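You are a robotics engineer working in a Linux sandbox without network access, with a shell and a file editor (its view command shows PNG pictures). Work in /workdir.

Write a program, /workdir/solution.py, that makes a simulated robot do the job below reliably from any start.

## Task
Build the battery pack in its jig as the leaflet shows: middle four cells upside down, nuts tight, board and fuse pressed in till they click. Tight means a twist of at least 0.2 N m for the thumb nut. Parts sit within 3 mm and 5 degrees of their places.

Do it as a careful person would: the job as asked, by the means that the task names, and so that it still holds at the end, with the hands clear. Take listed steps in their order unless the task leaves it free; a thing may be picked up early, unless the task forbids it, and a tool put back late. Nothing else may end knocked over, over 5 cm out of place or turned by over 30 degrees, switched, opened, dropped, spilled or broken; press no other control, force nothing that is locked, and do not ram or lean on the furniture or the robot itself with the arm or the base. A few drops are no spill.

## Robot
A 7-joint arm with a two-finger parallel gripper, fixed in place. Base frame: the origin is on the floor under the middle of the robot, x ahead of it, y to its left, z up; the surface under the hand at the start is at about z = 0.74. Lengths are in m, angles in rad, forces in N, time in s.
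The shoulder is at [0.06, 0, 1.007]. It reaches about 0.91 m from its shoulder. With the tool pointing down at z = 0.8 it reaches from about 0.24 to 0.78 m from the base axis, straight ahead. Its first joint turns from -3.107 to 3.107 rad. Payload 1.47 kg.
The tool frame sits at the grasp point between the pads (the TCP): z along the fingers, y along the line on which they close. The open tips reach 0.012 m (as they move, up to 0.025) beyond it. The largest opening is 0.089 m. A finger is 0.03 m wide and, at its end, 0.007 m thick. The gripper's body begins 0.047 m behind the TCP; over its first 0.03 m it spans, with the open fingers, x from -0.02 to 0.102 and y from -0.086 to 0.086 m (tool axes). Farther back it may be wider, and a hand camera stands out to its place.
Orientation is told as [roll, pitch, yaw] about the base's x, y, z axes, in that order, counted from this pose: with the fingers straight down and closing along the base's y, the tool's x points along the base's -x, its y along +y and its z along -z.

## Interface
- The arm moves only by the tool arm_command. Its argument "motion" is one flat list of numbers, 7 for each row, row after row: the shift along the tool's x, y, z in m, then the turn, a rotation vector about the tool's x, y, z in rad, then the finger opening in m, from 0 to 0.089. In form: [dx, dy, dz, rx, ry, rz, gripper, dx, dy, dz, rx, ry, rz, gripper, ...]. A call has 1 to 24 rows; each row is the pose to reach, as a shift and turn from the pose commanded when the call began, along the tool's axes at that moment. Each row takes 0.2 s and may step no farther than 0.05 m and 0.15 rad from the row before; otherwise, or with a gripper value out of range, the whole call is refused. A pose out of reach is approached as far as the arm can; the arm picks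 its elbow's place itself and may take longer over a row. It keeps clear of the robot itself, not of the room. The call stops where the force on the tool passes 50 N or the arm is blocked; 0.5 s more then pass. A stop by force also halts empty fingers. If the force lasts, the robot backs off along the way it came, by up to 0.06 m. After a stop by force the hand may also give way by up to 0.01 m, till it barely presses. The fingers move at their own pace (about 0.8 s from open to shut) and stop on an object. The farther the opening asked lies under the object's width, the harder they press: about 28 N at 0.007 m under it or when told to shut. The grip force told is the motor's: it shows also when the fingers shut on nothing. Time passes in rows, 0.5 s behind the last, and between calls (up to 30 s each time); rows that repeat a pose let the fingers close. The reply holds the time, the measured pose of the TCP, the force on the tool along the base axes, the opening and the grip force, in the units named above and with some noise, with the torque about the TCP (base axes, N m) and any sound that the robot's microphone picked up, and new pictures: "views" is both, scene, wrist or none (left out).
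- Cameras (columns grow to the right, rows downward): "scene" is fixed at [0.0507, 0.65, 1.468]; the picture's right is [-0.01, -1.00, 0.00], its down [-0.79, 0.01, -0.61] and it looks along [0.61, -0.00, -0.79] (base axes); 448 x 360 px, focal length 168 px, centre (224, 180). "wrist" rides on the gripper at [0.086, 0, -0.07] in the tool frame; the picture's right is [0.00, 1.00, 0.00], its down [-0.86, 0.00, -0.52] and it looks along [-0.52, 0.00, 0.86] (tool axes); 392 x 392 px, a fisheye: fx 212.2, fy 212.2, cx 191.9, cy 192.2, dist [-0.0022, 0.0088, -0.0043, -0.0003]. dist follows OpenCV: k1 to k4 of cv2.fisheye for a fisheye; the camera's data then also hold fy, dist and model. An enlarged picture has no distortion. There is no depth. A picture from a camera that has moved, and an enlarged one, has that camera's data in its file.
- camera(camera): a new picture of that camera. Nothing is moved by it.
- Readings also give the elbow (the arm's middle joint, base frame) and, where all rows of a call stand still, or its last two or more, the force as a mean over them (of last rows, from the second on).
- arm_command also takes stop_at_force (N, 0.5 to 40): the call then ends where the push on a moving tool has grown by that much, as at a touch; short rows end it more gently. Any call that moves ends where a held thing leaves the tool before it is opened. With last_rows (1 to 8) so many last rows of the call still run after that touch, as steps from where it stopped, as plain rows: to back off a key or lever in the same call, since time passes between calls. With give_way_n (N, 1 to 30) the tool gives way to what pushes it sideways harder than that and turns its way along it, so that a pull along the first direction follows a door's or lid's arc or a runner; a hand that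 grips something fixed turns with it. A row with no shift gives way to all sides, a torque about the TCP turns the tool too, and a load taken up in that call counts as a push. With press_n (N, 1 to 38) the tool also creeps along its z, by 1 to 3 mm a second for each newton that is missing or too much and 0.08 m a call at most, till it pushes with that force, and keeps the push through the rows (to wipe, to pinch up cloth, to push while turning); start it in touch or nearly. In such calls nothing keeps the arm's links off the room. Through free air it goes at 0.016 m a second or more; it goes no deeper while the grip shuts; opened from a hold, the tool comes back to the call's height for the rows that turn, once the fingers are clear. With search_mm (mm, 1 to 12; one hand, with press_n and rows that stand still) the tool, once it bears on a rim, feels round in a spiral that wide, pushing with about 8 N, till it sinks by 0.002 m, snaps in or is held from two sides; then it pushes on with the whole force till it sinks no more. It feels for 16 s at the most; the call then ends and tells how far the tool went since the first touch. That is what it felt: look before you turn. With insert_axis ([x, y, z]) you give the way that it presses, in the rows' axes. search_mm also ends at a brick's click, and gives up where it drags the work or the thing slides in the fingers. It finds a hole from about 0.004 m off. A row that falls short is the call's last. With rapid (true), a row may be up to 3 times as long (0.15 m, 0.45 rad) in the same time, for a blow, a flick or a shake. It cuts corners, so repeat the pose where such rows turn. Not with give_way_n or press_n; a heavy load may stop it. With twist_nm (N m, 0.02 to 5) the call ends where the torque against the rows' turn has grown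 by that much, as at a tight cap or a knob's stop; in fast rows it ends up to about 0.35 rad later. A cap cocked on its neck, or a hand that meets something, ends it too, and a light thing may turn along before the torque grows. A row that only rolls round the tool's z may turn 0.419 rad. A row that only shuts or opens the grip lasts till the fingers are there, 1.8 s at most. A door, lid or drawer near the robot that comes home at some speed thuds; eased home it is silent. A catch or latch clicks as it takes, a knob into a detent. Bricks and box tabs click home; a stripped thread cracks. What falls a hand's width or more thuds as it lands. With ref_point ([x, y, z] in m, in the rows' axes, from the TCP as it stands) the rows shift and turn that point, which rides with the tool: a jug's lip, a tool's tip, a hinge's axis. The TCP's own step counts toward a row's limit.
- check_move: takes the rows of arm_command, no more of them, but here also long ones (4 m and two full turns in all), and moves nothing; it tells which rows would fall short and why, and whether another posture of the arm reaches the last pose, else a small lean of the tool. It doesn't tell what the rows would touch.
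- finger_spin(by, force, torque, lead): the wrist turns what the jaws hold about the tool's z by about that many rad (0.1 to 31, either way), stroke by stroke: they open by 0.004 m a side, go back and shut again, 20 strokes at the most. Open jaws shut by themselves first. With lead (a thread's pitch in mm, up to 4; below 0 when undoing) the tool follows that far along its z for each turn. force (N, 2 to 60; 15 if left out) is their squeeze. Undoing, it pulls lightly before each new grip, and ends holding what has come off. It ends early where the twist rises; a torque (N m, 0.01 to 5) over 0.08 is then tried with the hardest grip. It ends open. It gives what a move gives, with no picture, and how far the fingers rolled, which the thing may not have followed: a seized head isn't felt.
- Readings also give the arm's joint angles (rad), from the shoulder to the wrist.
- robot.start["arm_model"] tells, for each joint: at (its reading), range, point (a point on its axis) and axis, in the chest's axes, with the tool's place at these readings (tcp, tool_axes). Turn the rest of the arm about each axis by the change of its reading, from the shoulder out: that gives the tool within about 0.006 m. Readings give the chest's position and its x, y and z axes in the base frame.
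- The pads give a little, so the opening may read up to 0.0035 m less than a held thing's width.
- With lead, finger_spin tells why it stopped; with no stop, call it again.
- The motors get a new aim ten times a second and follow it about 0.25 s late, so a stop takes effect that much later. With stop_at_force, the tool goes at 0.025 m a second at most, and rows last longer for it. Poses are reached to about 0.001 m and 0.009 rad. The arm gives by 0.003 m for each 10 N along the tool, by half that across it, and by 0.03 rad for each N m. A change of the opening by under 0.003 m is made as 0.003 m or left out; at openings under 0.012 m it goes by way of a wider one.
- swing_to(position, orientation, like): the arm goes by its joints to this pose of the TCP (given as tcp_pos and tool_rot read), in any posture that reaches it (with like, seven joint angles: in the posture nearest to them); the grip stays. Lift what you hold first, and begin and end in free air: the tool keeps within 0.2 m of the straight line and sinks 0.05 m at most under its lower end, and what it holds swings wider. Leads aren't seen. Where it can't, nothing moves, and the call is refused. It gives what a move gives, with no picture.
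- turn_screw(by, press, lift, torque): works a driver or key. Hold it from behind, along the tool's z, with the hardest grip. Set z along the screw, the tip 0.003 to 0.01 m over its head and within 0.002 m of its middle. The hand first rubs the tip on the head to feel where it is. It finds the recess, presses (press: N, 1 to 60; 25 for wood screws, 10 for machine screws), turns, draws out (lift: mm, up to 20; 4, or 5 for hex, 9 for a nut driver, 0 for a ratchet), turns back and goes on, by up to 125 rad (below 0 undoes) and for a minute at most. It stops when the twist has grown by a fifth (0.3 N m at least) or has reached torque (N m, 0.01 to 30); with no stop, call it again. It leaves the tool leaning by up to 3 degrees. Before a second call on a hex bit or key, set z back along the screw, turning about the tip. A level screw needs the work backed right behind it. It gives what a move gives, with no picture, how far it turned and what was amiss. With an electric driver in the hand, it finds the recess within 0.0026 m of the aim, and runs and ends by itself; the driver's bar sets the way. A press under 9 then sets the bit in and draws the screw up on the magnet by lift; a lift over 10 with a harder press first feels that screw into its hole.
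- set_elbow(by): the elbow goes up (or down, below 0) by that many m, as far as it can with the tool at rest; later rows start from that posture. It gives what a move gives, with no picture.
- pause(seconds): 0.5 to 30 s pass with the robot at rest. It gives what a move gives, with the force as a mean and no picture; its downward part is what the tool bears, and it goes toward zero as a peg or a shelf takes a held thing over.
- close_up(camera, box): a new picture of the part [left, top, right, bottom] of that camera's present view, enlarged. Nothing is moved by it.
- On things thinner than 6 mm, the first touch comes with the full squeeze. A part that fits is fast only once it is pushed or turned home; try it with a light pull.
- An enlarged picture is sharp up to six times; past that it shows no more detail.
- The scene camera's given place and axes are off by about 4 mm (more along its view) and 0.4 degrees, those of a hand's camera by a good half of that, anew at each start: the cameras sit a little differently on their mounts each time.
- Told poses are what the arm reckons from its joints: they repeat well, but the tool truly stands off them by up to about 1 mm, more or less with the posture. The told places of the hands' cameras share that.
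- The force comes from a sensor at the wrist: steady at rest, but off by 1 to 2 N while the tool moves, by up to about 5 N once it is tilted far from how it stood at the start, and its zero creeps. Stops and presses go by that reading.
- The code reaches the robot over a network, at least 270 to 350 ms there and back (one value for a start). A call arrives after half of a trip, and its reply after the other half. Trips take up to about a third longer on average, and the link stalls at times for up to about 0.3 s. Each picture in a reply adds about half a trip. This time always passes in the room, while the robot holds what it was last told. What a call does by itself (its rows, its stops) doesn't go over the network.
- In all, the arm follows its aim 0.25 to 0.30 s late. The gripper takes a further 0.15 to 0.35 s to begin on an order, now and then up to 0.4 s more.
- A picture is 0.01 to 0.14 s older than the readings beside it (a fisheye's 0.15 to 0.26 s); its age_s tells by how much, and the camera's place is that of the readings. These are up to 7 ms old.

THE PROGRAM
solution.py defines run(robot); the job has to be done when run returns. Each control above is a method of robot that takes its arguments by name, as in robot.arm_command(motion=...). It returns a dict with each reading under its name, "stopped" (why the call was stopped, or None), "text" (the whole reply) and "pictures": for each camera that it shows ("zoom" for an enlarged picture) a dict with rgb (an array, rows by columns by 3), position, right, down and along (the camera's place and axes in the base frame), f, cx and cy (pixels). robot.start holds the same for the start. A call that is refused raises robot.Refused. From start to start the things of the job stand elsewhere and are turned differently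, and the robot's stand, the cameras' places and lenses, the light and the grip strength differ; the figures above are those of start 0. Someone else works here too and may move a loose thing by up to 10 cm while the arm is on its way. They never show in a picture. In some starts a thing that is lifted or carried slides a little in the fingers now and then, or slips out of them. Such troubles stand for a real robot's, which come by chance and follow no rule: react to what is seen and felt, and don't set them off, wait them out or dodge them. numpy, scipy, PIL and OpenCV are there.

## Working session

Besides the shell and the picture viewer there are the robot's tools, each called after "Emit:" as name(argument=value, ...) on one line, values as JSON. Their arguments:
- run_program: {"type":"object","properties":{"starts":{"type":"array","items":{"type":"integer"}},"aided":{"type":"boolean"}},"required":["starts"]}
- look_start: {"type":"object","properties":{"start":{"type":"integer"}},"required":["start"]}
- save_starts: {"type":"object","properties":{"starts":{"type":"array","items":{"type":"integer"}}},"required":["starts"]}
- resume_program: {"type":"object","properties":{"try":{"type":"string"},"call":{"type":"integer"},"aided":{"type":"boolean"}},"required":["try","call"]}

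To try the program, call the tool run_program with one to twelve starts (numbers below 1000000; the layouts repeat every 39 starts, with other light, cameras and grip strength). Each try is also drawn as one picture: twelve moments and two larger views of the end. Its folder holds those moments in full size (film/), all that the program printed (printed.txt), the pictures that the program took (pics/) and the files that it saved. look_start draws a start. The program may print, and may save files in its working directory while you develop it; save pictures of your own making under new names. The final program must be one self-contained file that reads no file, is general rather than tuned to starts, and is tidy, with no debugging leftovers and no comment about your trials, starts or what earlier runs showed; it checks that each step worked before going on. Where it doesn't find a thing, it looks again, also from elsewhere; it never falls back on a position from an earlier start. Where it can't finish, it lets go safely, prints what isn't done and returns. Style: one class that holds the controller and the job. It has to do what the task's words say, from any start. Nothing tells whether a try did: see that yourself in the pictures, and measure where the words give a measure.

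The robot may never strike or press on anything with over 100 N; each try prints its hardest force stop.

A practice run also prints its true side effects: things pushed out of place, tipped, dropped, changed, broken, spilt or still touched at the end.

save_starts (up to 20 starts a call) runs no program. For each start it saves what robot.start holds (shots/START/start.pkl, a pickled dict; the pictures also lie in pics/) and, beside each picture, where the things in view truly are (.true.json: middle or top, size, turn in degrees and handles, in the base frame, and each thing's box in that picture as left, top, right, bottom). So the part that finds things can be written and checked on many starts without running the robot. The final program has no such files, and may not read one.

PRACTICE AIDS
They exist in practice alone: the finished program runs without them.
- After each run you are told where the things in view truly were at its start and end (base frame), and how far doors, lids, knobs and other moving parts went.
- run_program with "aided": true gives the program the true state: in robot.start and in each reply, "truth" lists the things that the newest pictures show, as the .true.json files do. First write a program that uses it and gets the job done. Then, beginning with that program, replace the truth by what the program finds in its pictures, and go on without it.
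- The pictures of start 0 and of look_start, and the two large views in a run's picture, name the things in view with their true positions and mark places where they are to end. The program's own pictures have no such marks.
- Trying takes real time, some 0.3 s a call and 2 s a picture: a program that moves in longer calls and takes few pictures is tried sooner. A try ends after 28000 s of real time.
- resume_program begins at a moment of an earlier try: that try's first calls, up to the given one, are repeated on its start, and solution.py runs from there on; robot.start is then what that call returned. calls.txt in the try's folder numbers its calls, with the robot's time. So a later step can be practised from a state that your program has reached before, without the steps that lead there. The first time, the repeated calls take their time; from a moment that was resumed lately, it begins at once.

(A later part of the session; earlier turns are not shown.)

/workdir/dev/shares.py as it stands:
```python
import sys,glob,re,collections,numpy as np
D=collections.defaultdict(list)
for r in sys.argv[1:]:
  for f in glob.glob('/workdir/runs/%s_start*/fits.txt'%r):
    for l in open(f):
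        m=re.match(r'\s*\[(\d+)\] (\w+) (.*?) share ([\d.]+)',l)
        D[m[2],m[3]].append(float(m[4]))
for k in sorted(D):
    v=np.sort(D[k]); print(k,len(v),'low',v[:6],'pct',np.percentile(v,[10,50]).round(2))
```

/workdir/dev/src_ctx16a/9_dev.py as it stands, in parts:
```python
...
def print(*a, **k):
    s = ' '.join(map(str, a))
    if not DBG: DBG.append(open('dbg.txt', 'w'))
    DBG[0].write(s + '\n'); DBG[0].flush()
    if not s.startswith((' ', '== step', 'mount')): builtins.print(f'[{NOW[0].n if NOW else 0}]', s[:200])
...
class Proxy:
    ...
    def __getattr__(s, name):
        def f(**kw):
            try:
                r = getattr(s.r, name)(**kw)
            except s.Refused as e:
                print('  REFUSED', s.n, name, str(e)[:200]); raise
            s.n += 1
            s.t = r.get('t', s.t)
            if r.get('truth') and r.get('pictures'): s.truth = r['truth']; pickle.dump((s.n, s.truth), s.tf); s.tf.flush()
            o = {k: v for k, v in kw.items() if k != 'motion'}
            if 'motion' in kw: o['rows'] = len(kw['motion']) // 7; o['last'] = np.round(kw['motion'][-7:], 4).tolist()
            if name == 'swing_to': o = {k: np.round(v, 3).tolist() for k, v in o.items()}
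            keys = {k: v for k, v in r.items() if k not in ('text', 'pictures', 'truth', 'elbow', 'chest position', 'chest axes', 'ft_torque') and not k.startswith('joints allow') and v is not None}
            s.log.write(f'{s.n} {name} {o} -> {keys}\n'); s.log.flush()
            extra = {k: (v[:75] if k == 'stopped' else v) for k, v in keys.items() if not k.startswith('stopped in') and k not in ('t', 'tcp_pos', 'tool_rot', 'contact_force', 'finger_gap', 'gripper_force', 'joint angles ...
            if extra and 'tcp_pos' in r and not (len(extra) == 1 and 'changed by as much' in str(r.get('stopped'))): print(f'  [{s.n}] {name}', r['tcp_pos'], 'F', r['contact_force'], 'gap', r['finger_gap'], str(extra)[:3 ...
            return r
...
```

Emit:
run_program(starts=[211,37,212,213,214,215,216,217,218,219,220,221], aided=true)

```text
start 211: the program ran to its end; ended at 1654 s after 728 calls; force stops 0; side effects: none; picture: runs/064_start211/film.png
truly, at the start (base frame, m): round cell middle [0.135, 0.652, 0.779], turned -125.0 degrees; round cell middle [0.159, 0.617, 0.779], turned -78.0 degrees; round cell middle [0.183, 0.583, 0.779], turned -31.0 degrees; round cell middle [0.208, 0.549, 0.779], turned -124.0 degrees; round cell middle [0.169, 0.676, 0.779], turned -77.0 degrees; round cell middle [0.193, 0.642, 0.779], turned -30.0 degrees; round cell middle [0.218, 0.607, 0.779], turned -123.0 degrees; round cell middle [0.242, 0.573, 0.779], turned -76.0 degrees; round cell middle [0.296, 0.785, 0.775], turned -61.0 degrees; round cell middle [0.228, 0.666, 0.779], turned -122.0 degrees; round cell middle [0.252, 0.631, 0.779], turned -75.0 degrees; round cell middle [0.276, 0.597, 0.779], turned -28.0 degrees; upper cell holder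 middle [0.51, 0.092, 0.747], turned -50.0 degrees; long copper strip middle [0.323, 0.406, 0.75], turned 140.0 degrees; short copper strip middle [0.349, 0.253, 0.75], turned 81.0 degrees; clamp lid middle [0.552, 0.184, 0.76], turned -45.0 degrees
truly, at the end (base frame, m): upper cell holder middle [0.432, 0.417, 0.819], turned -45.0 degrees; long copper strip middle [0.414, 0.436, 0.834], turned -45.0 degrees; short copper strip middle [0.468, 0.381, 0.834], turned -45.0 degrees; clamp lid middle [0.432, 0.417, 0.829], turned -45.0 degrees; thumb nut middle [0.364, 0.485, 0.839], turned 52.0 degrees; thumb nut middle [0.5, 0.349, 0.839], turned 8.0 degrees; fused circuit board middle [0.441, 0.408, 0.841], turned -45.0 degrees; flat fuse middle [0.452, 0.397, 0.849], turned -45.0 degrees; lower cell holder middle [0.432, 0.417, 0.794], turned -45.0 degrees; lid rest middle [0.574, 0.162, 0.749], turned -45.0 degrees; leaflet middle [0.582, 0.657, 0.873], turned -39.0 degrees; twelve-well cell stand middle [0.206, 0.624, 0.751], turned -55.0 degrees
[650] fuse: the fingers didn't close on the fuse
[725] == end call 725 t 1653.0 cpu 78

start 37: the program ran to its end; ended at 1843 s after 821 calls; force stops 0; side effects: none; picture: runs/064_start37/film.png
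truly, at the start (base frame, m): round cell middle [0.2, 0.574, 0.779], turned -126.0 degrees; round cell middle [0.224, 0.539, 0.779], turned -79.0 degrees; round cell middle [0.247, 0.504, 0.779], turned -32.0 degrees; round cell middle [0.27, 0.469, 0.779], turned -125.0 degrees; round cell middle [0.235, 0.597, 0.779], turned -78.0 degrees; round cell middle [0.258, 0.562, 0.779], turned -31.0 degrees; round cell middle [0.282, 0.527, 0.779], turned -124.0 degrees; round cell middle [0.305, 0.493, 0.779], turned -77.0 degrees; round cell middle [0.27, 0.621, 0.779], turned -30.0 degrees; round cell middle [0.293, 0.586, 0.779], turned -123.0 degrees; round cell middle [0.317, 0.551, 0.779], turned -76.0 degrees; round cell middle [0.34, 0.516, 0.779], turned -29.0 degrees; upper cell holder middle [0.507, 0.005, 0.747], turned -43.0 degrees; long copper strip middle [0.28, 0.288, 0.75], turned 38.0 degrees; short copper strip middle [0.377, 0.18, 0.75], turned -111.0 degrees; clamp lid middle [0.566, 0.137, 0.76], turned -35.0 degrees
truly, at the end (base frame, m): upper cell holder middle [0.432, 0.346, 0.819], turned -45.0 degrees; long copper strip middle [0.415, 0.365, 0.834], turned 135.0 degrees; short copper strip middle [0.469, 0.311, 0.834], turned 135.0 degrees; clamp lid middle [0.431, 0.346, 0.829], turned -45.0 degrees; thumb nut middle [0.364, 0.414, 0.839], turned 115.0 degrees; thumb nut middle [0.5, 0.279, 0.839], turned 108.0 degrees; fused circuit board middle [0.44, 0.338, 0.841], turned -45.0 degrees; flat fuse middle [0.451, 0.326, 0.849], turned 135.0 degrees; lower cell holder middle [0.432, 0.346, 0.794], turned -45.0 degrees; leaflet middle [0.54, 0.613, 0.873], turned -43.0 degrees; lid rest middle [0.59, 0.12, 0.749], turned -35.0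 degrees; twelve-well cell stand middle [0.27, 0.545, 0.751], turned -56.0 degrees
[151] cell 5: the lying cell slipped out of the fingers
[286] cell 8: the cell slipped out of the fingers
[413] cell 12: the cell slipped out of the fingers
[599] first nut: the thumb nut slipped out of the fingers
[819] == end call 819 t 1842.0 cpu 79

start 212: the program ran to its end; ended at 1561 s after 678 calls; force stops 0; side effects: none; picture: runs/064_start212/film.png
truly, at the start (base frame, m): round cell middle [0.117, 0.589, 0.779], turned -137.0 degrees; round cell middle [0.133, 0.55, 0.779], turned -90.0 degrees; round cell middle [0.149, 0.511, 0.779], turned -43.0 degrees; round cell middle [0.165, 0.472, 0.779], turned -136.0 degrees; round cell middle [0.156, 0.605, 0.779], turned -89.0 degrees; round cell middle [0.172, 0.566, 0.779], turned -42.0 degrees; round cell middle [0.188, 0.527, 0.779], turned -135.0 degrees; round cell middle [0.204, 0.488, 0.779], turned -88.0 degrees; round cell middle [0.194, 0.621, 0.779], turned -41.0 degrees; round cell middle [0.21, 0.582, 0.779], turned -134.0 degrees; round cell middle [0.227, 0.543, 0.779], turned -87.0 degrees; round cell middle [0.243, 0.504, 0.779], turned -40.0 degrees; upper cell holder middle [0.454, 0.118, 0.747], turned -50.0 degrees; long copper strip middle [0.264, 0.38, 0.75], turned -26.0 degrees; short copper strip middle [0.369, 0.274, 0.75], turned -20.0 degrees; clamp lid middle [0.55, 0.178, 0.76], turned -46.0 degrees
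truly, at the end (base frame, m): upper cell holder middle [0.396, 0.383, 0.819], turned -45.0 degrees; long copper strip middle [0.377, 0.401, 0.834], turned 134.0 degrees; short copper strip middle [0.432, 0.347, 0.834], turned -45.0 degrees; clamp lid middle [0.396, 0.382, 0.829], turned -45.0 degrees; thumb nut middle [0.328, 0.45, 0.839], turned -166.0 degrees; thumb nut middle [0.464, 0.314, 0.839], turned 77.0 degrees; fused circuit board middle [0.405, 0.374, 0.841], turned -45.0 degrees; flat fuse middle [0.416, 0.362, 0.85], turned -46.0 degrees; lower cell holder middle [0.396, 0.382, 0.794], turned -45.0 degrees; leaflet middle [0.612, 0.533, 0.873], turned -32.0 degrees; lid rest middle [0.571, 0.157, 0.749], turned -46.0 degrees; twelve-well cell stand middle [0.18, 0.546, 0.751], turned -67.0 degrees
[500] first nut: the thumb nut slipped out of the fingers
[524] first nut: the fingers didn't close on the thumb nut
[676] == end call 676 t 1559.8 cpu 66

start 213: the program ran to its end; ended at 1690 s after 738 calls; force stops 0; side effects: none; picture: runs/064_start213/film.png
truly, at the start (base frame, m): round cell middle [0.073, 0.565, 0.779], turned -115.0 degrees; round cell middle [0.103, 0.535, 0.779], turned -68.0 degrees; round cell middle [0.133, 0.506, 0.779], turned -21.0 degrees; round cell middle [0.163, 0.476, 0.779], turned -114.0 degrees; round cell middle [0.103, 0.595, 0.779], turned -67.0 degrees; round cell middle [0.132, 0.565, 0.779], turned -20.0 degrees; round cell middle [0.162, 0.536, 0.779], turned -113.0 degrees; round cell middle [0.192, 0.506, 0.779], turned -66.0 degrees; round cell middle [0.259, 0.804, 0.775], turned -71.0 degrees; round cell middle [0.162, 0.595, 0.779], turned -112.0 degrees; round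 cell middle [0.192, 0.566, 0.779], turned -65.0 degrees; round cell middle [0.222, 0.536, 0.779], turned -18.0 degrees; upper cell holder middle [0.358, 0.159, 0.747], turned 141.0 degrees; long copper strip middle [0.21, 0.356, 0.75], turned 25.0 degrees; short copper strip middle [0.572, 0.319, 0.75], turned -57.0 degrees; clamp lid middle [0.408, 0.243, 0.76], turned -43.0 degrees
truly, at the end (base frame, m): upper cell holder middle [0.361, 0.417, 0.819], turned -45.0 degrees; long copper strip middle [0.343, 0.436, 0.834], turned -45.0 degrees; short copper strip middle [0.396, 0.381, 0.834], turned 135.0 degrees; clamp lid middle [0.361, 0.417, 0.829], turned -45.0 degrees; thumb nut middle [0.293, 0.485, 0.839], turned 24.0 degrees; thumb nut middle [0.429, 0.349, 0.839], turned -103.0 degrees; fused circuit board middle [0.37, 0.409, 0.841], turned -45.0 degrees; flat fuse middle [0.381, 0.397, 0.849], turned -45.0 degrees; lower cell holder middle [0.361, 0.417, 0.794], turned -45.0 degrees; lid rest middle [0.43, 0.223, 0.749], turned -43.0 degrees; leaflet middle [0.495, 0.61, 0.873], turned -44.0 degrees; twelve-well cell stand middle [0.147, 0.55, 0.751], turned -44.0 degrees
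[293] cell 8: the lying cell slipped out of the fingers
[375] cell 10: the cell slipped out of the fingers
[486] long strip: the long copper strip slipped out of the fingers
[736] == end call 736 t 1689.6 cpu 70

start 214: the program ran to its end; ended at 1751 s after 836 calls; force stops 0; side effects: none; picture: runs/064_start214/film.png
truly, at the start (base frame, m): round cell middle [0.592, 0.309, 0.779], turned -168.0 degrees; round cell middle [0.586, 0.267, 0.779], turned -121.0 degrees; round cell middle [0.58, 0.225, 0.779], turned -74.0 degrees; round cell middle [0.574, 0.184, 0.779], turned -167.0 degrees; round cell middle [0.634, 0.303, 0.779], turned -120.0 degrees; round cell middle [0.628, 0.261, 0.779], turned -73.0 degrees; round cell middle [0.622, 0.219, 0.779], turned -166.0 degrees; round cell middle [0.616, 0.178, 0.779], turned -119.0 degrees; round cell middle [0.835, 0.239, 0.775], turned 161.0 degrees; round cell middle [0.669, 0.255, 0.779], turned -165.0 degrees; round cell middle [0.663, 0.213, 0.779], turned -118.0 degrees; round cell middle [0.657, 0.172, 0.779], turned -71.0 degrees; upper cell holder middle [0.494, -0.454, 0.747], turned 86.0 degrees; long copper strip middle [0.735, 0.065, 0.75], turned 103.0 degrees; short copper strip middle [0.532, -0.134, 0.75], turned 130.0 degrees; clamp lid middle [0.6, -0.35, 0.76], turned -90.0 degrees
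truly, at the end (base frame, m): upper cell holder middle [0.65, -0.06, 0.819], turned -90.0 degrees; long copper strip middle [0.65, -0.035, 0.834], turned 90.0 degrees; short copper strip middle [0.65, -0.11, 0.834], turned -90.0 degrees; clamp lid middle [0.65, -0.06, 0.829], turned -90.0 degrees; thumb nut middle [0.65, -0.156, 0.839], turned -169.0 degrees; thumb nut middle [0.65, 0.036, 0.839], turned -150.0 degrees; fused circuit board middle [0.65, -0.073, 0.841], turned -90.0 degrees; flat fuse middle [0.649, -0.089, 0.849], turned -90.0 degrees; lower cell holder middle [0.65, -0.06, 0.794], turned -90.0 degrees; leaflet middle [0.898, -0.06, 0.873], turned -90.0 degrees; lid rest middle [0.6, -0.38, 0.749], turned -90.0 degrees; twelve-well cell stand middle [0.625, 0.24, 0.751], turned -98.0 degrees
[234] cell 5: there is no free spot for the lying cell
[255] cell 5: the cell doesn't look like one from near by
[832] == end call 832 t 1750.0 cpu 94

start 215: the program ran to its end; ended at 1787 s after 808 calls; force stops 0; side effects: none; picture: runs/064_start215/film.png
truly, at the start (base frame, m): round cell middle [0.074, 0.611, 0.779], turned -85.0 degrees; round cell middle [0.115, 0.6, 0.779], turned -38.0 degrees; round cell middle [0.155, 0.589, 0.779], turned 9.0 degrees; round cell middle [0.196, 0.578, 0.779], turned -84.0 degrees; round cell middle [0.085, 0.652, 0.779], turned -37.0 degrees; round cell middle [0.126, 0.641, 0.779], turned 10.0 degrees; round cell middle [0.166, 0.629, 0.779], turned -83.0 degrees; round cell middle [0.207, 0.618, 0.779], turned -36.0 degrees; round cell middle [0.097, 0.692, 0.779], turned 11.0 degrees; round cell middle [0.137, 0.681, 0.779], turned -82.0 degrees; round cell middle [0.177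, 0.67, 0.779], turned -35.0 degrees; round cell middle [0.38, 0.508, 0.775], turned -63.0 degrees; upper cell holder middle [0.448, 0.039, 0.747], turned -47.0 degrees; long copper strip middle [0.215, 0.418, 0.75], turned 148.0 degrees; short copper strip middle [0.284, 0.314, 0.75], turned -14.0 degrees; clamp lid middle [0.443, 0.174, 0.76], turned -48.0 degrees
truly, at the end (base frame, m): upper cell holder middle [0.361, 0.417, 0.819], turned -45.0 degrees; long copper strip middle [0.343, 0.435, 0.834], turned -45.0 degrees; short copper strip middle [0.397, 0.382, 0.834], turned -45.0 degrees; clamp lid middle [0.36, 0.417, 0.829], turned -45.0 degrees; thumb nut middle [0.428, 0.349, 0.839], turned -104.0 degrees; thumb nut middle [0.293, 0.485, 0.839], turned 21.0 degrees; fused circuit board middle [0.369, 0.408, 0.841], turned -45.0 degrees; flat fuse middle [0.381, 0.397, 0.849], turned -45.0 degrees; lower cell holder middle [0.361, 0.417, 0.794], turned -45.0 degrees; leaflet middle [0.585, 0.575, 0.873], turned -50.0 degrees; lid rest middle [0.463, 0.152, 0.749], turned -48.0 degrees; twelve-well cell stand middle [0.146, 0.635, 0.751], turned -15.0 degrees
[176] cell 6: the cell slipped out of the fingers
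[195] cell 6: the cell slipped out of the fingers
[737] fuse: the fingers didn't close on the fuse
[806] == end call 806 t 1786.4 cpu 77

start 216: the program ran to its end; ended at 1615 s after 679 calls; force stops 0; side effects: none; picture: runs/064_start216/film.png
truly, at the start (base frame, m): round cell middle [0.212, 0.57, 0.779], turned -112.0 degrees; round cell middle [0.243, 0.541, 0.779], turned -65.0 degrees; round cell middle [0.274, 0.513, 0.779], turned -18.0 degrees; round cell middle [0.305, 0.485, 0.779], turned -111.0 degrees; round cell middle [0.24, 0.601, 0.779], turned -64.0 degrees; round cell middle [0.271, 0.572, 0.779], turned -17.0 degrees; round cell middle [0.302, 0.544, 0.779], turned -110.0 degrees; round cell middle [0.333, 0.516, 0.779], turned -63.0 degrees; round cell middle [0.499, 0.662, 0.775], turned -118.0 degrees; round cell middle [0.299, 0.604, 0.779], turned -109.0 degrees; round cell middle [0.33, 0.575, 0.779], turned -62.0 degrees; round cell middle [0.361, 0.547, 0.779], turned -15.0 degrees; upper cell holder middle [0.64, 0.045, 0.747], turned -48.0 degrees; long copper strip middle [0.449, 0.325, 0.75], turned -136.0 degrees; short copper strip middle [0.552, 0.194, 0.75], turned 120.0 degrees; clamp lid middle [0.737, 0.106, 0.76], turned -45.0 degrees
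truly, at the end (base frame, m): upper cell holder middle [0.538, 0.382, 0.819], turned -45.0 degrees; long copper strip middle [0.52, 0.4, 0.834], turned 135.0 degrees; short copper strip middle [0.573, 0.347, 0.834], turned 135.0 degrees; clamp lid middle [0.537, 0.382, 0.829], turned -45.0 degrees; thumb nut middle [0.605, 0.314, 0.839], turned -78.0 degrees; thumb nut middle [0.47, 0.45, 0.839], turned 1.0 degrees; fused circuit board middle [0.546, 0.373, 0.841], turned -45.0 degrees; flat fuse middle [0.558, 0.362, 0.849], turned -44.0 degrees; lower cell holder middle [0.537, 0.382, 0.794], turned -45.0 degrees; leaflet middle [0.766, 0.559, 0.873], turned -45.0 degrees; lid rest middle [0.758, 0.085, 0.749], turned -45.0 degrees; twelve-well cell stand middle [0.287, 0.558, 0.751], turned -42.0 degrees
[532] second nut: the fingers didn't get down to the thumb nut
[677] == end call 677 t 1614.1 cpu 81

start 217: the program ran to its end; ended at 1808 s after 822 calls; force stops 0; side effects: none; picture: runs/064_start217/film.png
truly, at the start (base frame, m): round cell middle [0.189, 0.543, 0.779], turned -119.0 degrees; round cell middle [0.217, 0.511, 0.779], turned -72.0 degrees; round cell middle [0.244, 0.48, 0.779], turned -25.0 degrees; round cell middle [0.272, 0.448, 0.779], turned -118.0 degrees; round cell middle [0.221, 0.571, 0.779], turned -71.0 degrees; round cell middle [0.248, 0.539, 0.779], turned -24.0 degrees; round cell middle [0.276, 0.507, 0.779], turned -117.0 degrees; round cell middle [0.304, 0.476, 0.779], turned -70.0 degrees; round cell middle [0.253, 0.598, 0.779], turned -23.0 degrees; round cell middle [0.28, 0.566, 0.779], turned -116.0 degrees; round cell middle [0.308, 0.535, 0.779], turned -69.0 degrees;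 round cell middle [0.335, 0.503, 0.779], turned -22.0 degrees; upper cell holder middle [0.489, 0.035, 0.747], turned -44.0 degrees; long copper strip middle [0.336, 0.293, 0.75], turned -126.0 degrees; short copper strip middle [0.259, 0.23, 0.75], turned -135.0 degrees; clamp lid middle [0.567, 0.12, 0.76], turned -36.0 degrees
truly, at the end (base frame, m): upper cell holder middle [0.432, 0.347, 0.819], turned -45.0 degrees; long copper strip middle [0.413, 0.365, 0.834], turned -45.0 degrees; short copper strip middle [0.468, 0.311, 0.834], turned 135.0 degrees; clamp lid middle [0.431, 0.347, 0.829], turned -45.0 degrees; thumb nut middle [0.5, 0.278, 0.839], turned -62.0 degrees; thumb nut middle [0.364, 0.414, 0.839], turned 44.0 degrees; fused circuit board middle [0.44, 0.338, 0.841], turned -45.0 degrees; flat fuse middle [0.451, 0.327, 0.849], turned -45.0 degrees; lower cell holder middle [0.432, 0.346, 0.794], turned -45.0 degrees; leaflet middle [0.514, 0.563, 0.873], turned -44.0 degrees; lid rest middle [0.591, 0.102, 0.749], turned -36.0 degrees; twelve-well cell stand middle [0.262, 0.523, 0.751], turned -49.0 degrees
[200] cell 6: the lying cell slipped out of the fingers
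[379] cell 11: the cell slipped out of the fingers
[527] short strip: the short copper strip slipped out of the fingers
[822] == end call 822 t 1806.9 cpu 120

start 218: the program ran to its end; ended at 1617 s after 691 calls; force stops 0; side effects: none; picture: runs/064_start218/film.png
truly, at the start (base frame, m): round cell middle [0.079, 0.623, 0.779], turned -133.0 degrees; round cell middle [0.098, 0.586, 0.779], turned -86.0 degrees; round cell middle [0.117, 0.549, 0.779], turned -39.0 degrees; round cell middle [0.136, 0.511, 0.779], turned -132.0 degrees; round cell middle [0.116, 0.643, 0.779], turned -85.0 degrees; round cell middle [0.135, 0.605, 0.779], turned -38.0 degrees; round cell middle [0.155, 0.568, 0.779], turned -131.0 degrees; round cell middle [0.174, 0.531, 0.779], turned -84.0 degrees; round cell middle [0.317, 0.599, 0.775], turned -175.0 degrees; round cell middle [0.173, 0.624, 0.779], turned -130.0 degrees; round cell middle [0.192, 0.587, 0.779], turned -83.0 degrees; round cell middle [0.211, 0.55, 0.779], turned -36.0 degrees; upper cell holder middle [0.48, 0.049, 0.747], turned -48.0 degrees; long copper strip middle [0.287, 0.277, 0.75], turned 179.0 degrees; short copper strip middle [0.513, 0.373, 0.75], turned -132.0 degrees; clamp lid middle [0.561, 0.13, 0.76], turned -39.0 degrees
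truly, at the end (base frame, m): upper cell holder middle [0.396, 0.382, 0.819], turned -45.0 degrees; long copper strip middle [0.378, 0.4, 0.834], turned 135.0 degrees; short copper strip middle [0.432, 0.345, 0.834], turned 135.0 degrees; clamp lid middle [0.396, 0.382, 0.829], turned -45.0 degrees; thumb nut middle [0.329, 0.45, 0.839], turned 18.0 degrees; thumb nut middle [0.464, 0.314, 0.839], turned -60.0 degrees; fused circuit board middle [0.405, 0.373, 0.841], turned -45.0 degrees; flat fuse middle [0.416, 0.361, 0.849], turned -45.0 degrees; lower cell holder middle [0.396, 0.382, 0.794], turned -45.0 degrees; leaflet middle [0.605, 0.546, 0.873], turned -50.0 degrees; twelve-well cell stand middle [0.145, 0.587, 0.751], turned -63.0 degrees
[36] cell 1: the lying cell doesn't look like one from near by
[432] long strip: the fingers didn't close on the long copper strip
[691] == end call 691 t 1616.5 cpu 62

start 219: the program ran to its end; ended at 1741 s after 786 calls; force stops 0; side effects: none; picture: runs/064_start219/film.png
truly, at the start (base frame, m): round cell middle [0.11, 0.615, 0.779], turned -124.0 degrees; round cell middle [0.135, 0.581, 0.779], turned -77.0 degrees; round cell middle [0.16, 0.547, 0.779], turned -30.0 degrees; round cell middle [0.185, 0.514, 0.779], turned -123.0 degrees; round cell middle [0.144, 0.64, 0.779], turned -76.0 degrees; round cell middle [0.169, 0.606, 0.779], turned -29.0 degrees; round cell middle [0.194, 0.572, 0.779], turned -122.0 degrees; round cell middle [0.219, 0.539, 0.779], turned -75.0 degrees; round cell middle [0.178, 0.665, 0.779], turned -28.0 degrees; round cell middle [0.203, 0.631, 0.779], turned -121.0 degrees; round cell middle [0.228, 0.597, 0.779], turned -74.0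 degrees; round cell middle [0.228, 0.421, 0.775], turned -68.0 degrees; upper cell holder middle [0.486, 0.06, 0.747], turned 129.0 degrees; long copper strip middle [0.296, 0.273, 0.75], turned -55.0 degrees; short copper strip middle [0.35, 0.163, 0.75], turned 109.0 degrees; clamp lid middle [0.557, 0.17, 0.76], turned -45.0 degrees
truly, at the end (base frame, m): upper cell holder middle [0.396, 0.382, 0.819], turned -45.0 degrees; long copper strip middle [0.378, 0.401, 0.834], turned 135.0 degrees; short copper strip middle [0.432, 0.346, 0.834], turned 135.0 degrees; clamp lid middle [0.396, 0.382, 0.829], turned -45.0 degrees; thumb nut middle [0.328, 0.45, 0.839], turned 16.0 degrees; thumb nut middle [0.464, 0.314, 0.839], turned -163.0 degrees; fused circuit board middle [0.405, 0.373, 0.841], turned -45.0 degrees; flat fuse middle [0.416, 0.361, 0.849], turned -46.0 degrees; lower cell holder middle [0.396, 0.382, 0.794], turned -45.0 degrees; leaflet middle [0.544, 0.599, 0.873], turned -58.0 degrees; lid rest middle [0.578, 0.149, 0.749], turned -45.0 degrees; twelve-well cell stand middle [0.182, 0.589, 0.751], turned -54.0 degrees
[451] upper cell holder: there is no room to take the fuse
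[471] upper cell holder: the fingers didn't get down to the upper cell holder
[786] == end call 786 t 1739.9 cpu 100

start 220: the program ran to its end; ended at 1985 s after 900 calls; force stops 0; side effects: none; picture: runs/064_start220/film.png
truly, at the start (base frame, m): round cell middle [0.16, 0.703, 0.779], turned -145.0 degrees; round cell middle [0.171, 0.662, 0.779], turned -98.0 degrees; round cell middle [0.193, 0.581, 0.779], turned -144.0 degrees; round cell middle [0.201, 0.714, 0.779], turned -97.0 degrees; round cell middle [0.241, 0.724, 0.779], turned -49.0 degrees; upper cell holder middle [0.495, 0.18, 0.747], turned -33.0 degrees; long copper strip middle [0.298, 0.465, 0.75], turned -148.0 degrees; short copper strip middle [0.663, 0.381, 0.75], turned 67.0 degrees; clamp lid middle [0.599, 0.295, 0.76], turned -41.0 degrees; thumb nut middle [0.124, 0.553, 0.747], turned -53.0 degrees; thumb nut middle [0.255, 0.365, 0.747], turned 162.0 degrees; fused circuit board middle [0.762, 0.249, 0.749], turned -45.0 degrees
truly, at the end (base frame, m): upper cell holder middle [0.432, 0.488, 0.819], turned -45.0 degrees; long copper strip middle [0.414, 0.506, 0.834], turned 135.0 degrees; short copper strip middle [0.468, 0.452, 0.834], turned 135.0 degrees; clamp lid middle [0.432, 0.488, 0.829], turned -45.0 degrees; thumb nut middle [0.499, 0.419, 0.839], turned 32.0 degrees; thumb nut middle [0.364, 0.556, 0.839], turned 147.0 degrees; fused circuit board middle [0.441, 0.479, 0.841], turned -45.0 degrees; flat fuse middle [0.452, 0.468, 0.849], turned -46.0 degrees; lower cell holder middle [0.432, 0.488, 0.794], turned -45.0 degrees; lid rest middle [0.622, 0.275, 0.749], turned -41.0 degrees; leaflet middle [0.643, 0.68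, 0.873], turned -34.0 degrees; twelve-well cell stand middle [0.217, 0.653, 0.751], turned -75.0 degrees
[44] cell 1: the cell slipped out of the fingers
[373] cell 11: the cell slipped out of the fingers
[389] cell 11: the cell doesn't look like one from near by
[589] first nut: the thumb nut slipped out of the fingers
[634] second nut: the thumb nut isn't where it was
[662] second nut: the thumb nut isn't where it was
[755] circuit board: the circuit board slipped out of the fingers
[896] == end call 896 t 1984.2 cpu 99

start 221: the program ran to its end; ended at 1475 s after 644 calls; force stops 0; side effects: none; picture: runs/064_start221/film.png
truly, at the start (base frame, m): round cell middle [0.113, 0.648, 0.779], turned -115.0 degrees; round cell middle [0.143, 0.618, 0.779], turned -68.0 degrees; round cell middle [0.173, 0.588, 0.779], turned -21.0 degrees; round cell middle [0.202, 0.559, 0.779], turned -114.0 degrees; round cell middle [0.143, 0.677, 0.779], turned -67.0 degrees; round cell middle [0.173, 0.648, 0.779], turned -20.0 degrees; round cell middle [0.202, 0.618, 0.779], turned -113.0 degrees; round cell middle [0.232, 0.588, 0.779], turned -66.0 degrees; round cell middle [0.283, 0.767, 0.775], turned -47.0 degrees; round cell middle [0.202, 0.677, 0.779], turned -112.0 degrees; round cell middle [0.232, 0.648, 0.779], turned -65.0 degrees; round cell middle [0.346, 0.655, 0.775], turned -159.0 degrees; upper cell holder middle [0.621, 0.024, 0.747], turned -81.0 degrees; long copper strip middle [0.282, 0.375, 0.75], turned 155.0 degrees; short copper strip middle [0.481, 0.536, 0.75], turned -5.0 degrees; clamp lid middle [0.427, 0.235, 0.76], turned -19.0 degrees
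truly, at the end (base frame, m): upper cell holder middle [0.396, 0.453, 0.819], turned -45.0 degrees; long copper strip middle [0.378, 0.472, 0.834], turned -45.0 degrees; short copper strip middle [0.431, 0.418, 0.834], turned 135.0 degrees; clamp lid middle [0.396, 0.452, 0.829], turned -45.0 degrees; thumb nut middle [0.329, 0.521, 0.839], turned 68.0 degrees; thumb nut middle [0.464, 0.385, 0.839], turned -161.0 degrees; fused circuit board middle [0.405, 0.444, 0.841], turned -45.0 degrees; flat fuse middle [0.417, 0.432, 0.849], turned -45.0 degrees; lower cell holder middle [0.396, 0.453, 0.794], turned -45.0 degrees; lid rest middle [0.455, 0.225, 0.749], turned -19.0 degrees; leaflet middle [0.565, 0.698, 0.873], turned -39.0 degrees; twelve-well cell stand middle [0.187, 0.633, 0.751], turned -45.0 degrees
[643] == end call 643 t 1474.4 cpu 48
```

```bash
cd /workdir; python3 dev/shares.py 064 | grep -E "strip|upper|lid|board|'fuse"; for s in 214 216 219; do echo == $s; grep -vE "^== step|insert|push|plug|fingertips|finger_spin|sits|mount|jig" runs/064_start$s/dbg.txt | cut -c1-200 | head -24; done
```

```text
('hold', 'circuit board') 14 low [0.74 0.74 0.77 0.8  0.81 0.82] pct [0.75 0.82]
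('hold', 'clamp lid') 12 low [0.73 0.82 0.84 0.93 0.98 0.98] pct [0.82 0.98]
('hold', 'fuse') 35 low [0.64 0.67 0.67 0.69 0.69 0.74] pct [0.69 0.8 ]
('hold', 'long copper strip') 14 low [0.88 0.89 0.89 0.89 0.91 0.91] pct [0.89 0.92]
('hold', 'short copper strip') 13 low [0.67 0.69 0.72 0.78 0.78 0.81] pct [0.7  0.83]
('hold', 'upper cell holder') 13 low [0.84 0.84 0.85 0.86 0.86 0.86] pct [0.84 0.87]
('measure', 'circuit board') 29 low [0.77 0.86 0.89 0.9  0.9  0.9 ] pct [0.9 1. ]
('measure', 'clamp lid') 24 low [0.74 0.83 0.84 0.88 0.88 0.9 ] pct [0.85 0.97]
('measure', 'fuse') 24 low [0.92 0.96 0.98 1.   1.   1.  ] pct [0.99 1.  ]
('measure', 'long copper strip') 16 low [0.71 0.85 0.86 0.89 0.99 1.  ] pct [0.86 1.  ]
('measure', 'short copper strip') 19 low [0.83 0.83 0.86 0.88 1.   1.  ] pct [0.85 1.  ]
('measure', 'upper cell holder') 29 low [0.67 0.74 0.75 0.78 0.81 0.84] pct [0.77 0.93]
('sits', 'circuit board') 24 low [0.99 1.   1.   1.   1.   1.  ] pct [1. 1.]
('sits', 'clamp lid') 12 low [0.63 0.93 0.94 0.96 0.97 0.98] pct [0.93 0.98]
('sits', 'fuse') 24 low [0.6  0.75 0.75 0.75 0.75 0.75] pct [0.75 0.83]
('sits', 'long copper strip') 12 low [0.97 1.   1.   1.   1.   1.  ] pct [1. 1.]
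('sits', 'short copper strip') 12 low [1. 1. 1. 1. 1. 1.] pct [1. 1.]
('sits', 'upper cell holder') 12 low [0.96 0.97 0.97 0.97 0.98 0.98] pct [0.97 0.98]
('socket', 'fuse socket') 12 low [0.96 0.96 0.96 0.96 0.96 0.96] pct [0.96 0.96]
== 214
  [209] hold cell share 0.13 change [0. 0. 0.] [-0. -0.  0.] at [ 0.5001 -0.2362  0.8106]
  [217] hold cell share 0.09 change [ 0.  -0.   0.1] [-0.  0.  0.] at [ 0.4999 -0.251   0.8108]
  [224] hold cell share 0.11 change [0. 0. 0.] [-0. -0.  0.] at [ 0.5005 -0.2359  0.8104] | vs round cell [-29.5   0.1   3.4] tilt 25
  [231] hold cell share 0.11 change [ 0. -0.  0.] [-0.  0.  0.] at [ 0.4997 -0.2361  0.8109]
cell 5: there is no free spot for the lying cell
  [237] hold cell share 0.09 change [-0. -0. -0.] [-0.  0.  0.] at [ 0.4903 -0.2315  0.8858]
  [243] hold cell share 0.23 change [-0.1  0.  -0.1] [-0. -0.  0.] at [ 0.7402 -0.1238  0.8347]
  [246] arm_command [0.7339, -0.1446, 0.8081] F [-0.2, -0.8, 0.1] gap 0.0308 {'heard': 'thud'}
  [255] measure cell share 0.07 change [-10.  -51.8  22. ] [ 0.  0. -0.] at [ 0.73   -0.1758  0.797 ]
cell 5: the cell doesn't look like one from near by
  REFUSED 341 swing_to it found no way there; nothing moved
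  REFUSED 407 swing_to it found no way there; nothing moved
  REFUSED 429 swing_to it found no way there; nothing moved
  [754] arm_command [0.6495, -0.0614, 0.8641] F [-3.1, 1.9, 17.6] gap 0.0259 {'heard': 'snap'}
  REFUSED 798 swing_to it found no way there; nothing moved
  [823] arm_command [0.649, -0.1111, 0.8691] F [-0.4, -0.2, 16.1] gap 0.0192 {'heard': 'snap'}
== end call 832 t 1750.0 cpu 94
   cells 0
== 216
  REFUSED 130 swing_to it found no way there; nothing moved
  REFUSED 262 swing_to it found no way there; nothing moved
second nut: the fingers didn't get down to the thumb nut
   perched 541 thumb nut 0.98 [0.213 0.491 0.747] [0.   0.03 1.  ]
  [623] arm_command [0.5405, 0.3785, 0.8665] F [0.0, -4.7, 29.4] gap 0.026 {'heard': 'snap'}
  [666] arm_command [0.5759, 0.3444, 0.8675] F [-0.7, -0.8, 12.5] gap 0.0192 {'heard': 'snap'}
== end call 677 t 1614.1 cpu 81
   cells 0
== 219
  [401] hold cell share 0.86 change [ 1.8  0.1 -2.1] [ 0.5 -0.4  0. ] at [0.4325 0.3303 0.8702] | vs round cell [0.5 0.3 2.2] tilt 0
   tumbled 427 [[0.12, 0.588, 0.8, 0.53], [0.135, -0.808, 0.574, 0.019], [0.984, 0.039, -0.176, 0.753]] 0.00017502219431760245
  [440] arm_command [0.6439, -0.044, 0.8805] F [-1.7, -0.8, -0.5] gap 0.056 {'heard': 'thud'}
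upper cell holder: there is no room to take the fuse
upper cell holder: the fingers didn't get down to the upper cell holder
  [684] arm_command [0.3973, 0.381, 0.8647] F [-3.5, -4.9, 21.6] gap 0.0261 {'heard': 'snap'}
   tumbled 707 [[-0.001, 0.861, -0.508, 0.594], [0.052, -0.508, -0.86, -0.077], [-0.999, -0.027, -0.044, 0.743]] 0.0002322750114428795
  [719] hold tumbled fuse share 0.00 change [-0. -0.  0.] [-0. -0. -0.] at [0.3079 0.2921 0.8095]
  [777] arm_command [0.4325, 0.3449, 0.8704] F [-1.2, -1.5, 11.4] gap 0.0191 {'heard': 'snap'}
== end call 786 t 1739.9 cpu 100
   cells 0
```

```bash
cd /workdir; sed -n '/^18[5-9] /,/^256 /p' runs/064_start214/log.txt | cut -c1-250 | sed -E "s/'joint angles.*//; s/'contact_force'/F/; s/'tool_rot'/rot/; s/'tcp_pos'/p/" | head -60; python3 - <<'E'
import cv2,numpy as np,glob
fs=sorted(glob.glob('runs/064_start214/d0[12]*.jpg')); fs=[f for f in fs if 190<=int(f.split('/d')[1][:4])<=256]; print(fs)
ims=[cv2.resize(cv2.imread(f),(450,450)) for f in fs][:8]
ims+=[np.zeros_like(ims[0])]*(8-len(ims))
cv2.imwrite('pics/a.png',np.vstack([np.hstack(ims[:4]),np.hstack(ims[4:])]))
E
```

```text
185 arm_command {'rows': 2, 'last': [0.0001, -0.0, 0.0428, 0.0, 0.0, 0.0, 0.009]} -> {'t': 288.9, p: [0.6375, -0.0223, 0.9168], rot: [0.002, -0.002, 3.14], F: [-0.4, -0.4, -0.2], 'finger_gap': 0.0206, 'gripper_force': 27.
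186 pause {'seconds': 0.5} -> {'t': 290.1, p: [0.6375, -0.0223, 0.9166], rot: [0.002, -0.002, 3.14], F: [-0.6, -0.3, -0.5], 'mean force': [-0.51, -0.29, -0.61], 'finger_gap': 0.0206, 'gripper_force': 27.9, 
187 close_up {'camera': 'wrist', 'box': [137, 160, 242, 265]} -> {'3.51 times; it has an f, cx and cy of its own': ''}
188 arm_command {'rows': 6, 'last': [-0.0003, 0.0001, 0.002, -0.0013, -0.0025, 0.0, 0.009]} -> {'t': 292.6, p: [0.6375, -0.0224, 0.9143], rot: [0.002, -0.002, 3.14], F: [-0.5, -0.5, -0.3], 'finger_gap': 0.0206, 'gripper_f
189 arm_command {'stop_at_force': 5, 'rows': 22, 'last': [0.0003, -0.0001, 0.064, -0.0, -0.0, -0.0, 0.009]} -> {'t': 297.9, p: [0.6369, -0.0224, 0.8504], rot: [0.002, -0.002, 3.14], F: [-1.1, -0.6, -1.0], 'finger_gap': 0.
190 arm_command {'rows': 1, 'last': [0.0, 0.0, 0.0, -0.0, -0.0, -0.0, 0.027]} -> {'t': 299.3, p: [0.6376, -0.0224, 0.8509], rot: [0.002, 0.0, 3.14], F: [-0.8, -0.7, -0.5], 'mean force': [-0.79, -0.64, -0.58], 'finger_gap'
191 arm_command {'rows': 2, 'last': [-0.0001, 0.0, -0.02, -0.0, -0.0, -0.0, 0.027]} -> {'t': 300.6, p: [0.6376, -0.0223, 0.8707], rot: [0.002, 0.0, 3.14], F: [-0.6, -0.5, -0.3], 'finger_gap': 0.0269, 'gripper_force': 0.0,
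192 arm_command {'rows': 2, 'last': [-0.0002, 0.0001, -0.04, -0.0, -0.0, -0.0, 0.05]} -> {'t': 301.8, p: [0.6375, -0.0226, 0.9106], rot: [0.002, 0.0, 3.14], F: [-0.7, -0.4, -0.8], 'finger_gap': 0.0497, 'gripper_force': 0.
193 pause {'seconds': 0.5} -> {'t': 303.1, p: [0.6376, -0.0226, 0.9105], rot: [0.002, 0.0, 3.14], F: [-0.7, -0.7, -0.5], 'mean force': [-0.78, -0.63, -0.45], 'finger_gap': 0.0497, 'gripper_force': 0.0, 
194 close_up {'camera': 'wrist', 'box': [155, 132, 224, 201]} -> {'5.48 times; it has an f, cx and cy of its own': ''}
195 swing_to {'position': [0.674, 0.195, 0.91], 'orientation': [0.0, -0.785, 2.094], 'like': [0.011, 1.044, 0.103, 0.753, 0.611, 1.708, 1.1]} -> {'t': 306.1, p: [0.673, 0.1961, 0.91], rot: [0.0, -0.787, 2.096], F: [-0.4, 
196 arm_command {'rows': 2, 'last': [0.0245, 0.0, 0.0245, 0.0, 0.0, 0.0, 0.05]} -> {'t': 307.3, p: [0.6732, 0.1953, 0.8746], rot: [0.0, -0.789, 2.098], F: [-0.2, -0.4, 0.3], 'finger_gap': 0.0497, 'gripper_force': 0.2, 'jo
197 camera {'camera': 'wrist'} -> {'taken': ''}
198 pause {'seconds': 0.5} -> {'t': 309.4, p: [0.6733, 0.1952, 0.8749], rot: [0.0, -0.787, 2.096], F: [-0.6, -0.5, 0.0], 'mean force': [-0.48, -0.56, -0.08], 'finger_gap': 0.0497, 'gripper_force': 0.1, 
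199 close_up {'camera': 'wrist', 'box': [131, 59, 251, 179]} -> {'2.69 times; it has an f, cx and cy of its own': ''}
200 arm_command {'rows': 1, 'last': [-0.0009, 0.0, 0.0009, 0.0007, 0.0001, 0.0009, 0.034]} -> {'t': 311.6, p: [0.6725, 0.1958, 0.8748], rot: [0.0, -0.787, 2.096], F: [-0.6, -0.8, -0.1], 'finger_gap': 0.0336, 'gripper_forc
201 arm_command {'stop_at_force': 6, 'rows': 20, 'last': [0.0424, -0.0, 0.0424, 0.0, -0.0, -0.0, 0.034]} -> {'t': 316.4, p: [0.6729, 0.1963, 0.8149], rot: [0.0, -0.787, 2.096], F: [-0.5, -0.4, 0.2], 'finger_gap': 0.0336, 
202 arm_command {'rows': 1, 'last': [0.0, -0.0, -0.0, 0.0, -0.0, -0.0, 0.009]} -> {'t': 318.0, p: [0.673, 0.1963, 0.8151], rot: [0.0, -0.787, 2.096], F: [-0.4, -0.5, 0.7], 'mean force': [-0.5, -0.37, 0.46], 'finger_gap': 
203 arm_command {'rows': 4, 'last': [-0.0177, 0.0, -0.0177, 0.0, -0.0, -0.0, 0.009]} -> {'t': 319.7, p: [0.6729, 0.1964, 0.84], rot: [0.0, -0.787, 2.096], F: [-0.5, -0.6, -1.1], 'finger_gap': 0.0206, 'gripper_force': 28.3
204 arm_command {'rows': 4, 'last': [-0.0765, 0.0098, -0.0735, 0.0, -0.0, -0.0, 0.009]} -> {'t': 321.3, p: [0.6628, 0.1931, 0.9451], rot: [0.003, -0.787, 2.094], F: [-0.5, -0.2, -1.6], 'finger_gap': 0.0206, 'gripper_force
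205 swing_to {'position': [0.527, -0.232, 0.907], 'orientation': [0.0, 0.784, -0.0], 'like': [-0.316, 0.994, -0.036, 0.775, -0.248, 2.109, 2.749]} -> {'t': 328.7, p: [0.5269, -0.2315, 0.9066], rot: [-0.004, 0.785, 0.0], F
206 arm_command {'rows': 3, 'last': [-0.0593, -0.0044, 0.0468, -0.0, 0.0, -0.0, 0.009]} -> {'t': 330.2, p: [0.5366, -0.2364, 0.8321], rot: [-0.005, 0.784, 0.0], F: [0.0, -0.4, -0.6], 'finger_gap': 0.0203, 'gripper_force':
207 camera {'camera': 'wrist'} -> {'taken': ''}
208 pause {'seconds': 0.5} -> {'t': 332.3, p: [0.5365, -0.236, 0.8317], rot: [-0.004, 0.786, 0.002], F: [-0.2, -0.7, -0.7], 'mean force': [-0.22, -0.56, -0.83], 'finger_gap': 0.0203, 'gripper_force': 28.1, 
209 close_up {'camera': 'wrist', 'box': [120, 131, 258, 268]} -> {'2.62 times; it has an f, cx and cy of its own': ''}
210 arm_command {'rows': 2, 'last': [-0.0214, 0.0, 0.0211, 0.0001, 0.0001, -0.0, 0.009]} -> {'t': 334.0, p: [0.537, -0.2365, 0.8154], rot: [-0.009, 0.79, -0.003], F: [-6.2, 2.3, 27.1], 'finger_gap': 0.0203, 'gripper_force
211 arm_command {'rows': 1, 'last': [-0.0093, 0.0006, 0.0102, -0.0068, -0.0061, -0.0021, 0.009]} -> {'t': 335.1, p: [0.5367, -0.2367, 0.8015], rot: [-0.005, 0.785, -0.003], F: [-6.7, 1.7, 25.8], 'finger_gap': 0.0203, 'gri
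212 arm_command {'stop_at_force': 3, 'rows': 17, 'last': [-0.0233, 0.0, 0.0234, 0.0, -0.0, 0.0, 0.009]} -> {'stopped': "stopped in row 2: the force on the tool changed by as much as was asked; the commanded pose now lies on the row's line, as far alo
213 arm_command {'rows': 2, 'last': [0.0227, 0.0001, -0.0237, 0.0022, 0.0059, 0.0028, 0.009]} -> {'t': 337.5, p: [0.5361, -0.2353, 0.8342], rot: [0.005, 0.778, 0.004], F: [-0.3, -0.8, -1.4], 'finger_gap': 0.0203, 'gripper
214 arm_command {'rows': 1, 'last': [-0.0014, -0.016, 0.0014, 0.0, -0.0, 0.0, 0.009]} -> {'t': 343.6, p: [0.5366, -0.2508, 0.8323], rot: [0.005, 0.777, 0.003], F: [-0.7, -0.4, -0.7], 'finger_gap': 0.0203, 'gripper_force':
215 camera {'camera': 'wrist'} -> {'taken': ''}
216 pause {'seconds': 0.5} -> {'t': 345.7, p: [0.5363, -0.251, 0.8318], rot: [0.005, 0.779, 0.004], F: [-0.5, -0.3, -1.0], 'mean force': [-0.43, -0.27, -1.09], 'finger_gap': 0.0203, 'gripper_force': 27.7, 
217 close_up {'camera': 'wrist', 'box': [121, 131, 259, 269]} -> {'2.61 times; it has an f, cx and cy of its own': ''}
218 arm_command {'rows': 2, 'last': [-0.0215, 0.0, 0.0213, 0.0, -0.0, -0.0, 0.009]} -> {'t': 347.6, p: [0.5361, -0.2513, 0.8017], rot: [0.005, 0.779, 0.002], F: [-0.5, -0.5, -0.9], 'finger_gap': 0.0203, 'gripper_force': 2
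219 arm_command {'stop_at_force': 3, 'rows': 17, 'last': [-0.0233, 0.0, 0.0234, -0.0, -0.0, -0.0, 0.009]} -> {'stopped': "stopped in row 3: the force on the tool changed by as much as was asked; the commanded pose now lies on the row's line, as far a
220 arm_command {'rows': 2, 'last': [0.0229, -0.0008, -0.0235, 0.0023, 0.0049, 0.0028, 0.009]} -> {'t': 350.2, p: [0.5368, -0.2523, 0.8332], rot: [-0.004, 0.783, -0.001], F: [-0.5, -0.6, -1.1], 'finger_gap': 0.0203, 'grip
221 arm_command {'rows': 1, 'last': [-0.0014, 0.016, 0.0014, -0.0, -0.0, 0.0, 0.009]} -> {'t': 356.3, p: [0.5364, -0.2359, 0.8319], rot: [-0.003, 0.785, -0.005], F: [-0.4, -0.4, -0.9], 'finger_gap': 0.0203, 'gripper_force
222 camera {'camera': 'wrist'} -> {'taken': ''}
223 pause {'seconds': 0.5} -> {'t': 358.3, p: [0.5365, -0.2358, 0.8316], rot: [-0.003, 0.785, -0.003], F: [-0.4, -0.5, -0.9], 'mean force': [-0.38, -0.45, -1.04], 'finger_gap': 0.0203, 'gripper_force': 28.2, 
224 close_up {'camera': 'wrist', 'box': [121, 130, 258, 268]} -> {'2.63 times; it has an f, cx and cy of its own': ''}
225 arm_command {'rows': 1, 'last': [-0.0205, 0.0001, 0.0213, 0.0, 0.0, -0.0001, 0.009]} -> {'t': 360.0, p: [0.5358, -0.2363, 0.8019], rot: [-0.003, 0.787, -0.005], F: [-0.3, -0.5, -1.4], 'finger_gap': 0.0203, 'gripper_fo
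226 arm_command {'stop_at_force': 3, 'rows': 17, 'last': [-0.0233, -0.0, 0.0234, -0.0, -0.0, 0.0, 0.009]} -> {'stopped': "stopped in row 3: the force on the tool changed by as much as was asked; the commanded pose now lies on the row's line, as far a
227 arm_command {'rows': 2, 'last': [0.0235, 0.0003, -0.0232, 0.0006, -0.0011, -0.0037, 0.009]} -> {'t': 362.7, p: [0.5356, -0.236, 0.8328], rot: [0.003, 0.791, 0.002], F: [-0.7, -0.1, -1.2], 'finger_gap': 0.0203, 'grippe
228 arm_command {'rows': 1, 'last': [-0.0014, -0.0, 0.0014, 0.0, -0.0, 0.0, 0.009]} -> {'t': 368.6, p: [0.5358, -0.2361, 0.8319], rot: [0.003, 0.791, 0.002], F: [-0.4, -0.2, -1.0], 'finger_gap': 0.0203, 'gripper_force': 2
229 camera {'camera': 'wrist'} -> {'taken': ''}
230 pause {'seconds': 0.5} -> {'t': 370.6, p: [0.5359, -0.2361, 0.832], rot: [0.003, 0.789, 0.002], F: [-0.2, -0.3, -1.0], 'mean force': [-0.38, -0.31, -1.05], 'finger_gap': 0.0203, 'gripper_force': 28.0, 
231 close_up {'camera': 'wrist', 'box': [121, 130, 258, 268]} -> {'2.63 times; it has an f, cx and cy of its own': ''}
232 arm_command {'rows': 1, 'last': [-0.0212, -0.0, 0.0212, 0.0, -0.0001, -0.0, 0.009]} -> {'t': 372.4, p: [0.5356, -0.2361, 0.8009], rot: [0.005, 0.791, 0.002], F: [-0.5, -0.4, -0.7], 'finger_gap': 0.0203, 'gripper_force
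233 arm_command {'stop_at_force': 3, 'rows': 17, 'last': [-0.0233, -0.0, 0.0234, -0.0, 0.0, 0.0, 0.009]} -> {'stopped': "stopped in row 3: the force on the tool changed by as much as was asked; the commanded pose now lies on the row's line, as far al
234 arm_command {'rows': 2, 'last': [0.0236, 0.0003, -0.0236, 0.0017, -0.0052, 0.0012, 0.009]} -> {'t': 374.9, p: [0.5354, -0.2354, 0.834], rot: [-0.002, 0.787, -0.004], F: [-0.6, -0.6, -1.7], 'finger_gap': 0.0203, 'gripp
235 arm_command {'rows': 3, 'last': [0.0579, 0.0044, -0.0454, -0.0, -0.0, 0.0, 0.009]} -> {'t': 376.4, p: [0.5267, -0.2314, 0.9065], rot: [-0.002, 0.787, -0.004], F: [-0.1, -0.4, -1.4], 'finger_gap': 0.0203, 'gripper_forc
236 pause {'seconds': 0.5} -> {'t': 377.7, p: [0.5268, -0.2317, 0.9068], rot: [-0.002, 0.785, -0.003], F: [-0.2, -0.6, -1.5], 'mean force': [-0.18, -0.61, -1.26], 'finger_gap': 0.0203, 'gripper_force': 27.7, 
237 close_up {'camera': 'wrist', 'box': [122, 130, 259, 267]} -> {'2.64 times; it has an f, cx and cy of its own': ''}
238 swing_to {'position': [0.554, -0.163, 0.966], 'orientation': [0.506, -0.015, 0.725], 'like': [-0.438, 0.585, 0.019, 1.228, 0.209, 1.786, 1.991]} -> {'t': 380.4, p: [0.5538, -0.1626, 0.9662], rot: [0.506, -0.018, 0.726], 'contact_fo
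239 swing_to {'position': [0.735, -0.144, 0.946], 'orientation': [-0.0, -0.787, 1.309], 'like': [-0.507, 1.023, 0.116, 0.721, 0.673, 1.568, 1.334]} -> {'t': 382.3, p: [0.7344, -0.1444, 0.9461], rot: [-0.003, -0.784, 1.309], 'contact_fo
240 arm_command {'rows': 3, 'last': [0.0531, 0.0, 0.053, 0.0, -0.0, -0.0, 0.009]} -> {'t': 383.9, p: [0.7343, -0.1442, 0.8707], rot: [0.0, -0.783, 1.309], F: [-0.4, -0.5, -0.7], 'finger_gap': 0.0203, 'gripper_force': 27.8
241 camera {'camera': 'wrist'} -> {'taken': ''}
242 pause {'seconds': 0.5} -> {'t': 386.1, p: [0.7343, -0.1444, 0.8709], rot: [0.0, -0.785, 1.309], F: [-0.5, -0.5, -0.5], 'mean force': [-0.4, -0.56, -0.66], 'finger_gap': 0.0203, 'gripper_force': 28.0, 
243 close_up {'camera': 'wrist', 'box': [121, 130, 258, 267]} -> {'2.64 times; it has an f, cx and cy of its own': ''}
244 arm_command {'rows': 2, 'last': [0.0216, 0.0004, 0.0211, 0.0001, 0.0001, -0.0, 0.009]} -> {'t': 387.8, p: [0.7344, -0.1445, 0.8407], rot: [0.0, -0.785, 1.309], F: [0.1, -0.7, -1.0], 'finger_gap': 0.0203, 'gripper_forc
['runs/064_start214/d0194_sits_0.jpg', 'runs/064_start214/d0199_measure_0.jpg', 'runs/064_start214/d0209_hold_0.jpg', 'runs/064_start214/d0217_hold_0.jpg', 'runs/064_start214/d0224_hold_0.jpg', 'runs/064_start214/d0231_hold_0.jpg', 'runs/064_start214/d0237_hold_0.jpg', 'runs/064_start214/d0243_hold_0.jpg', 'runs/064_start214/d0255_measure_0.jpg']
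```

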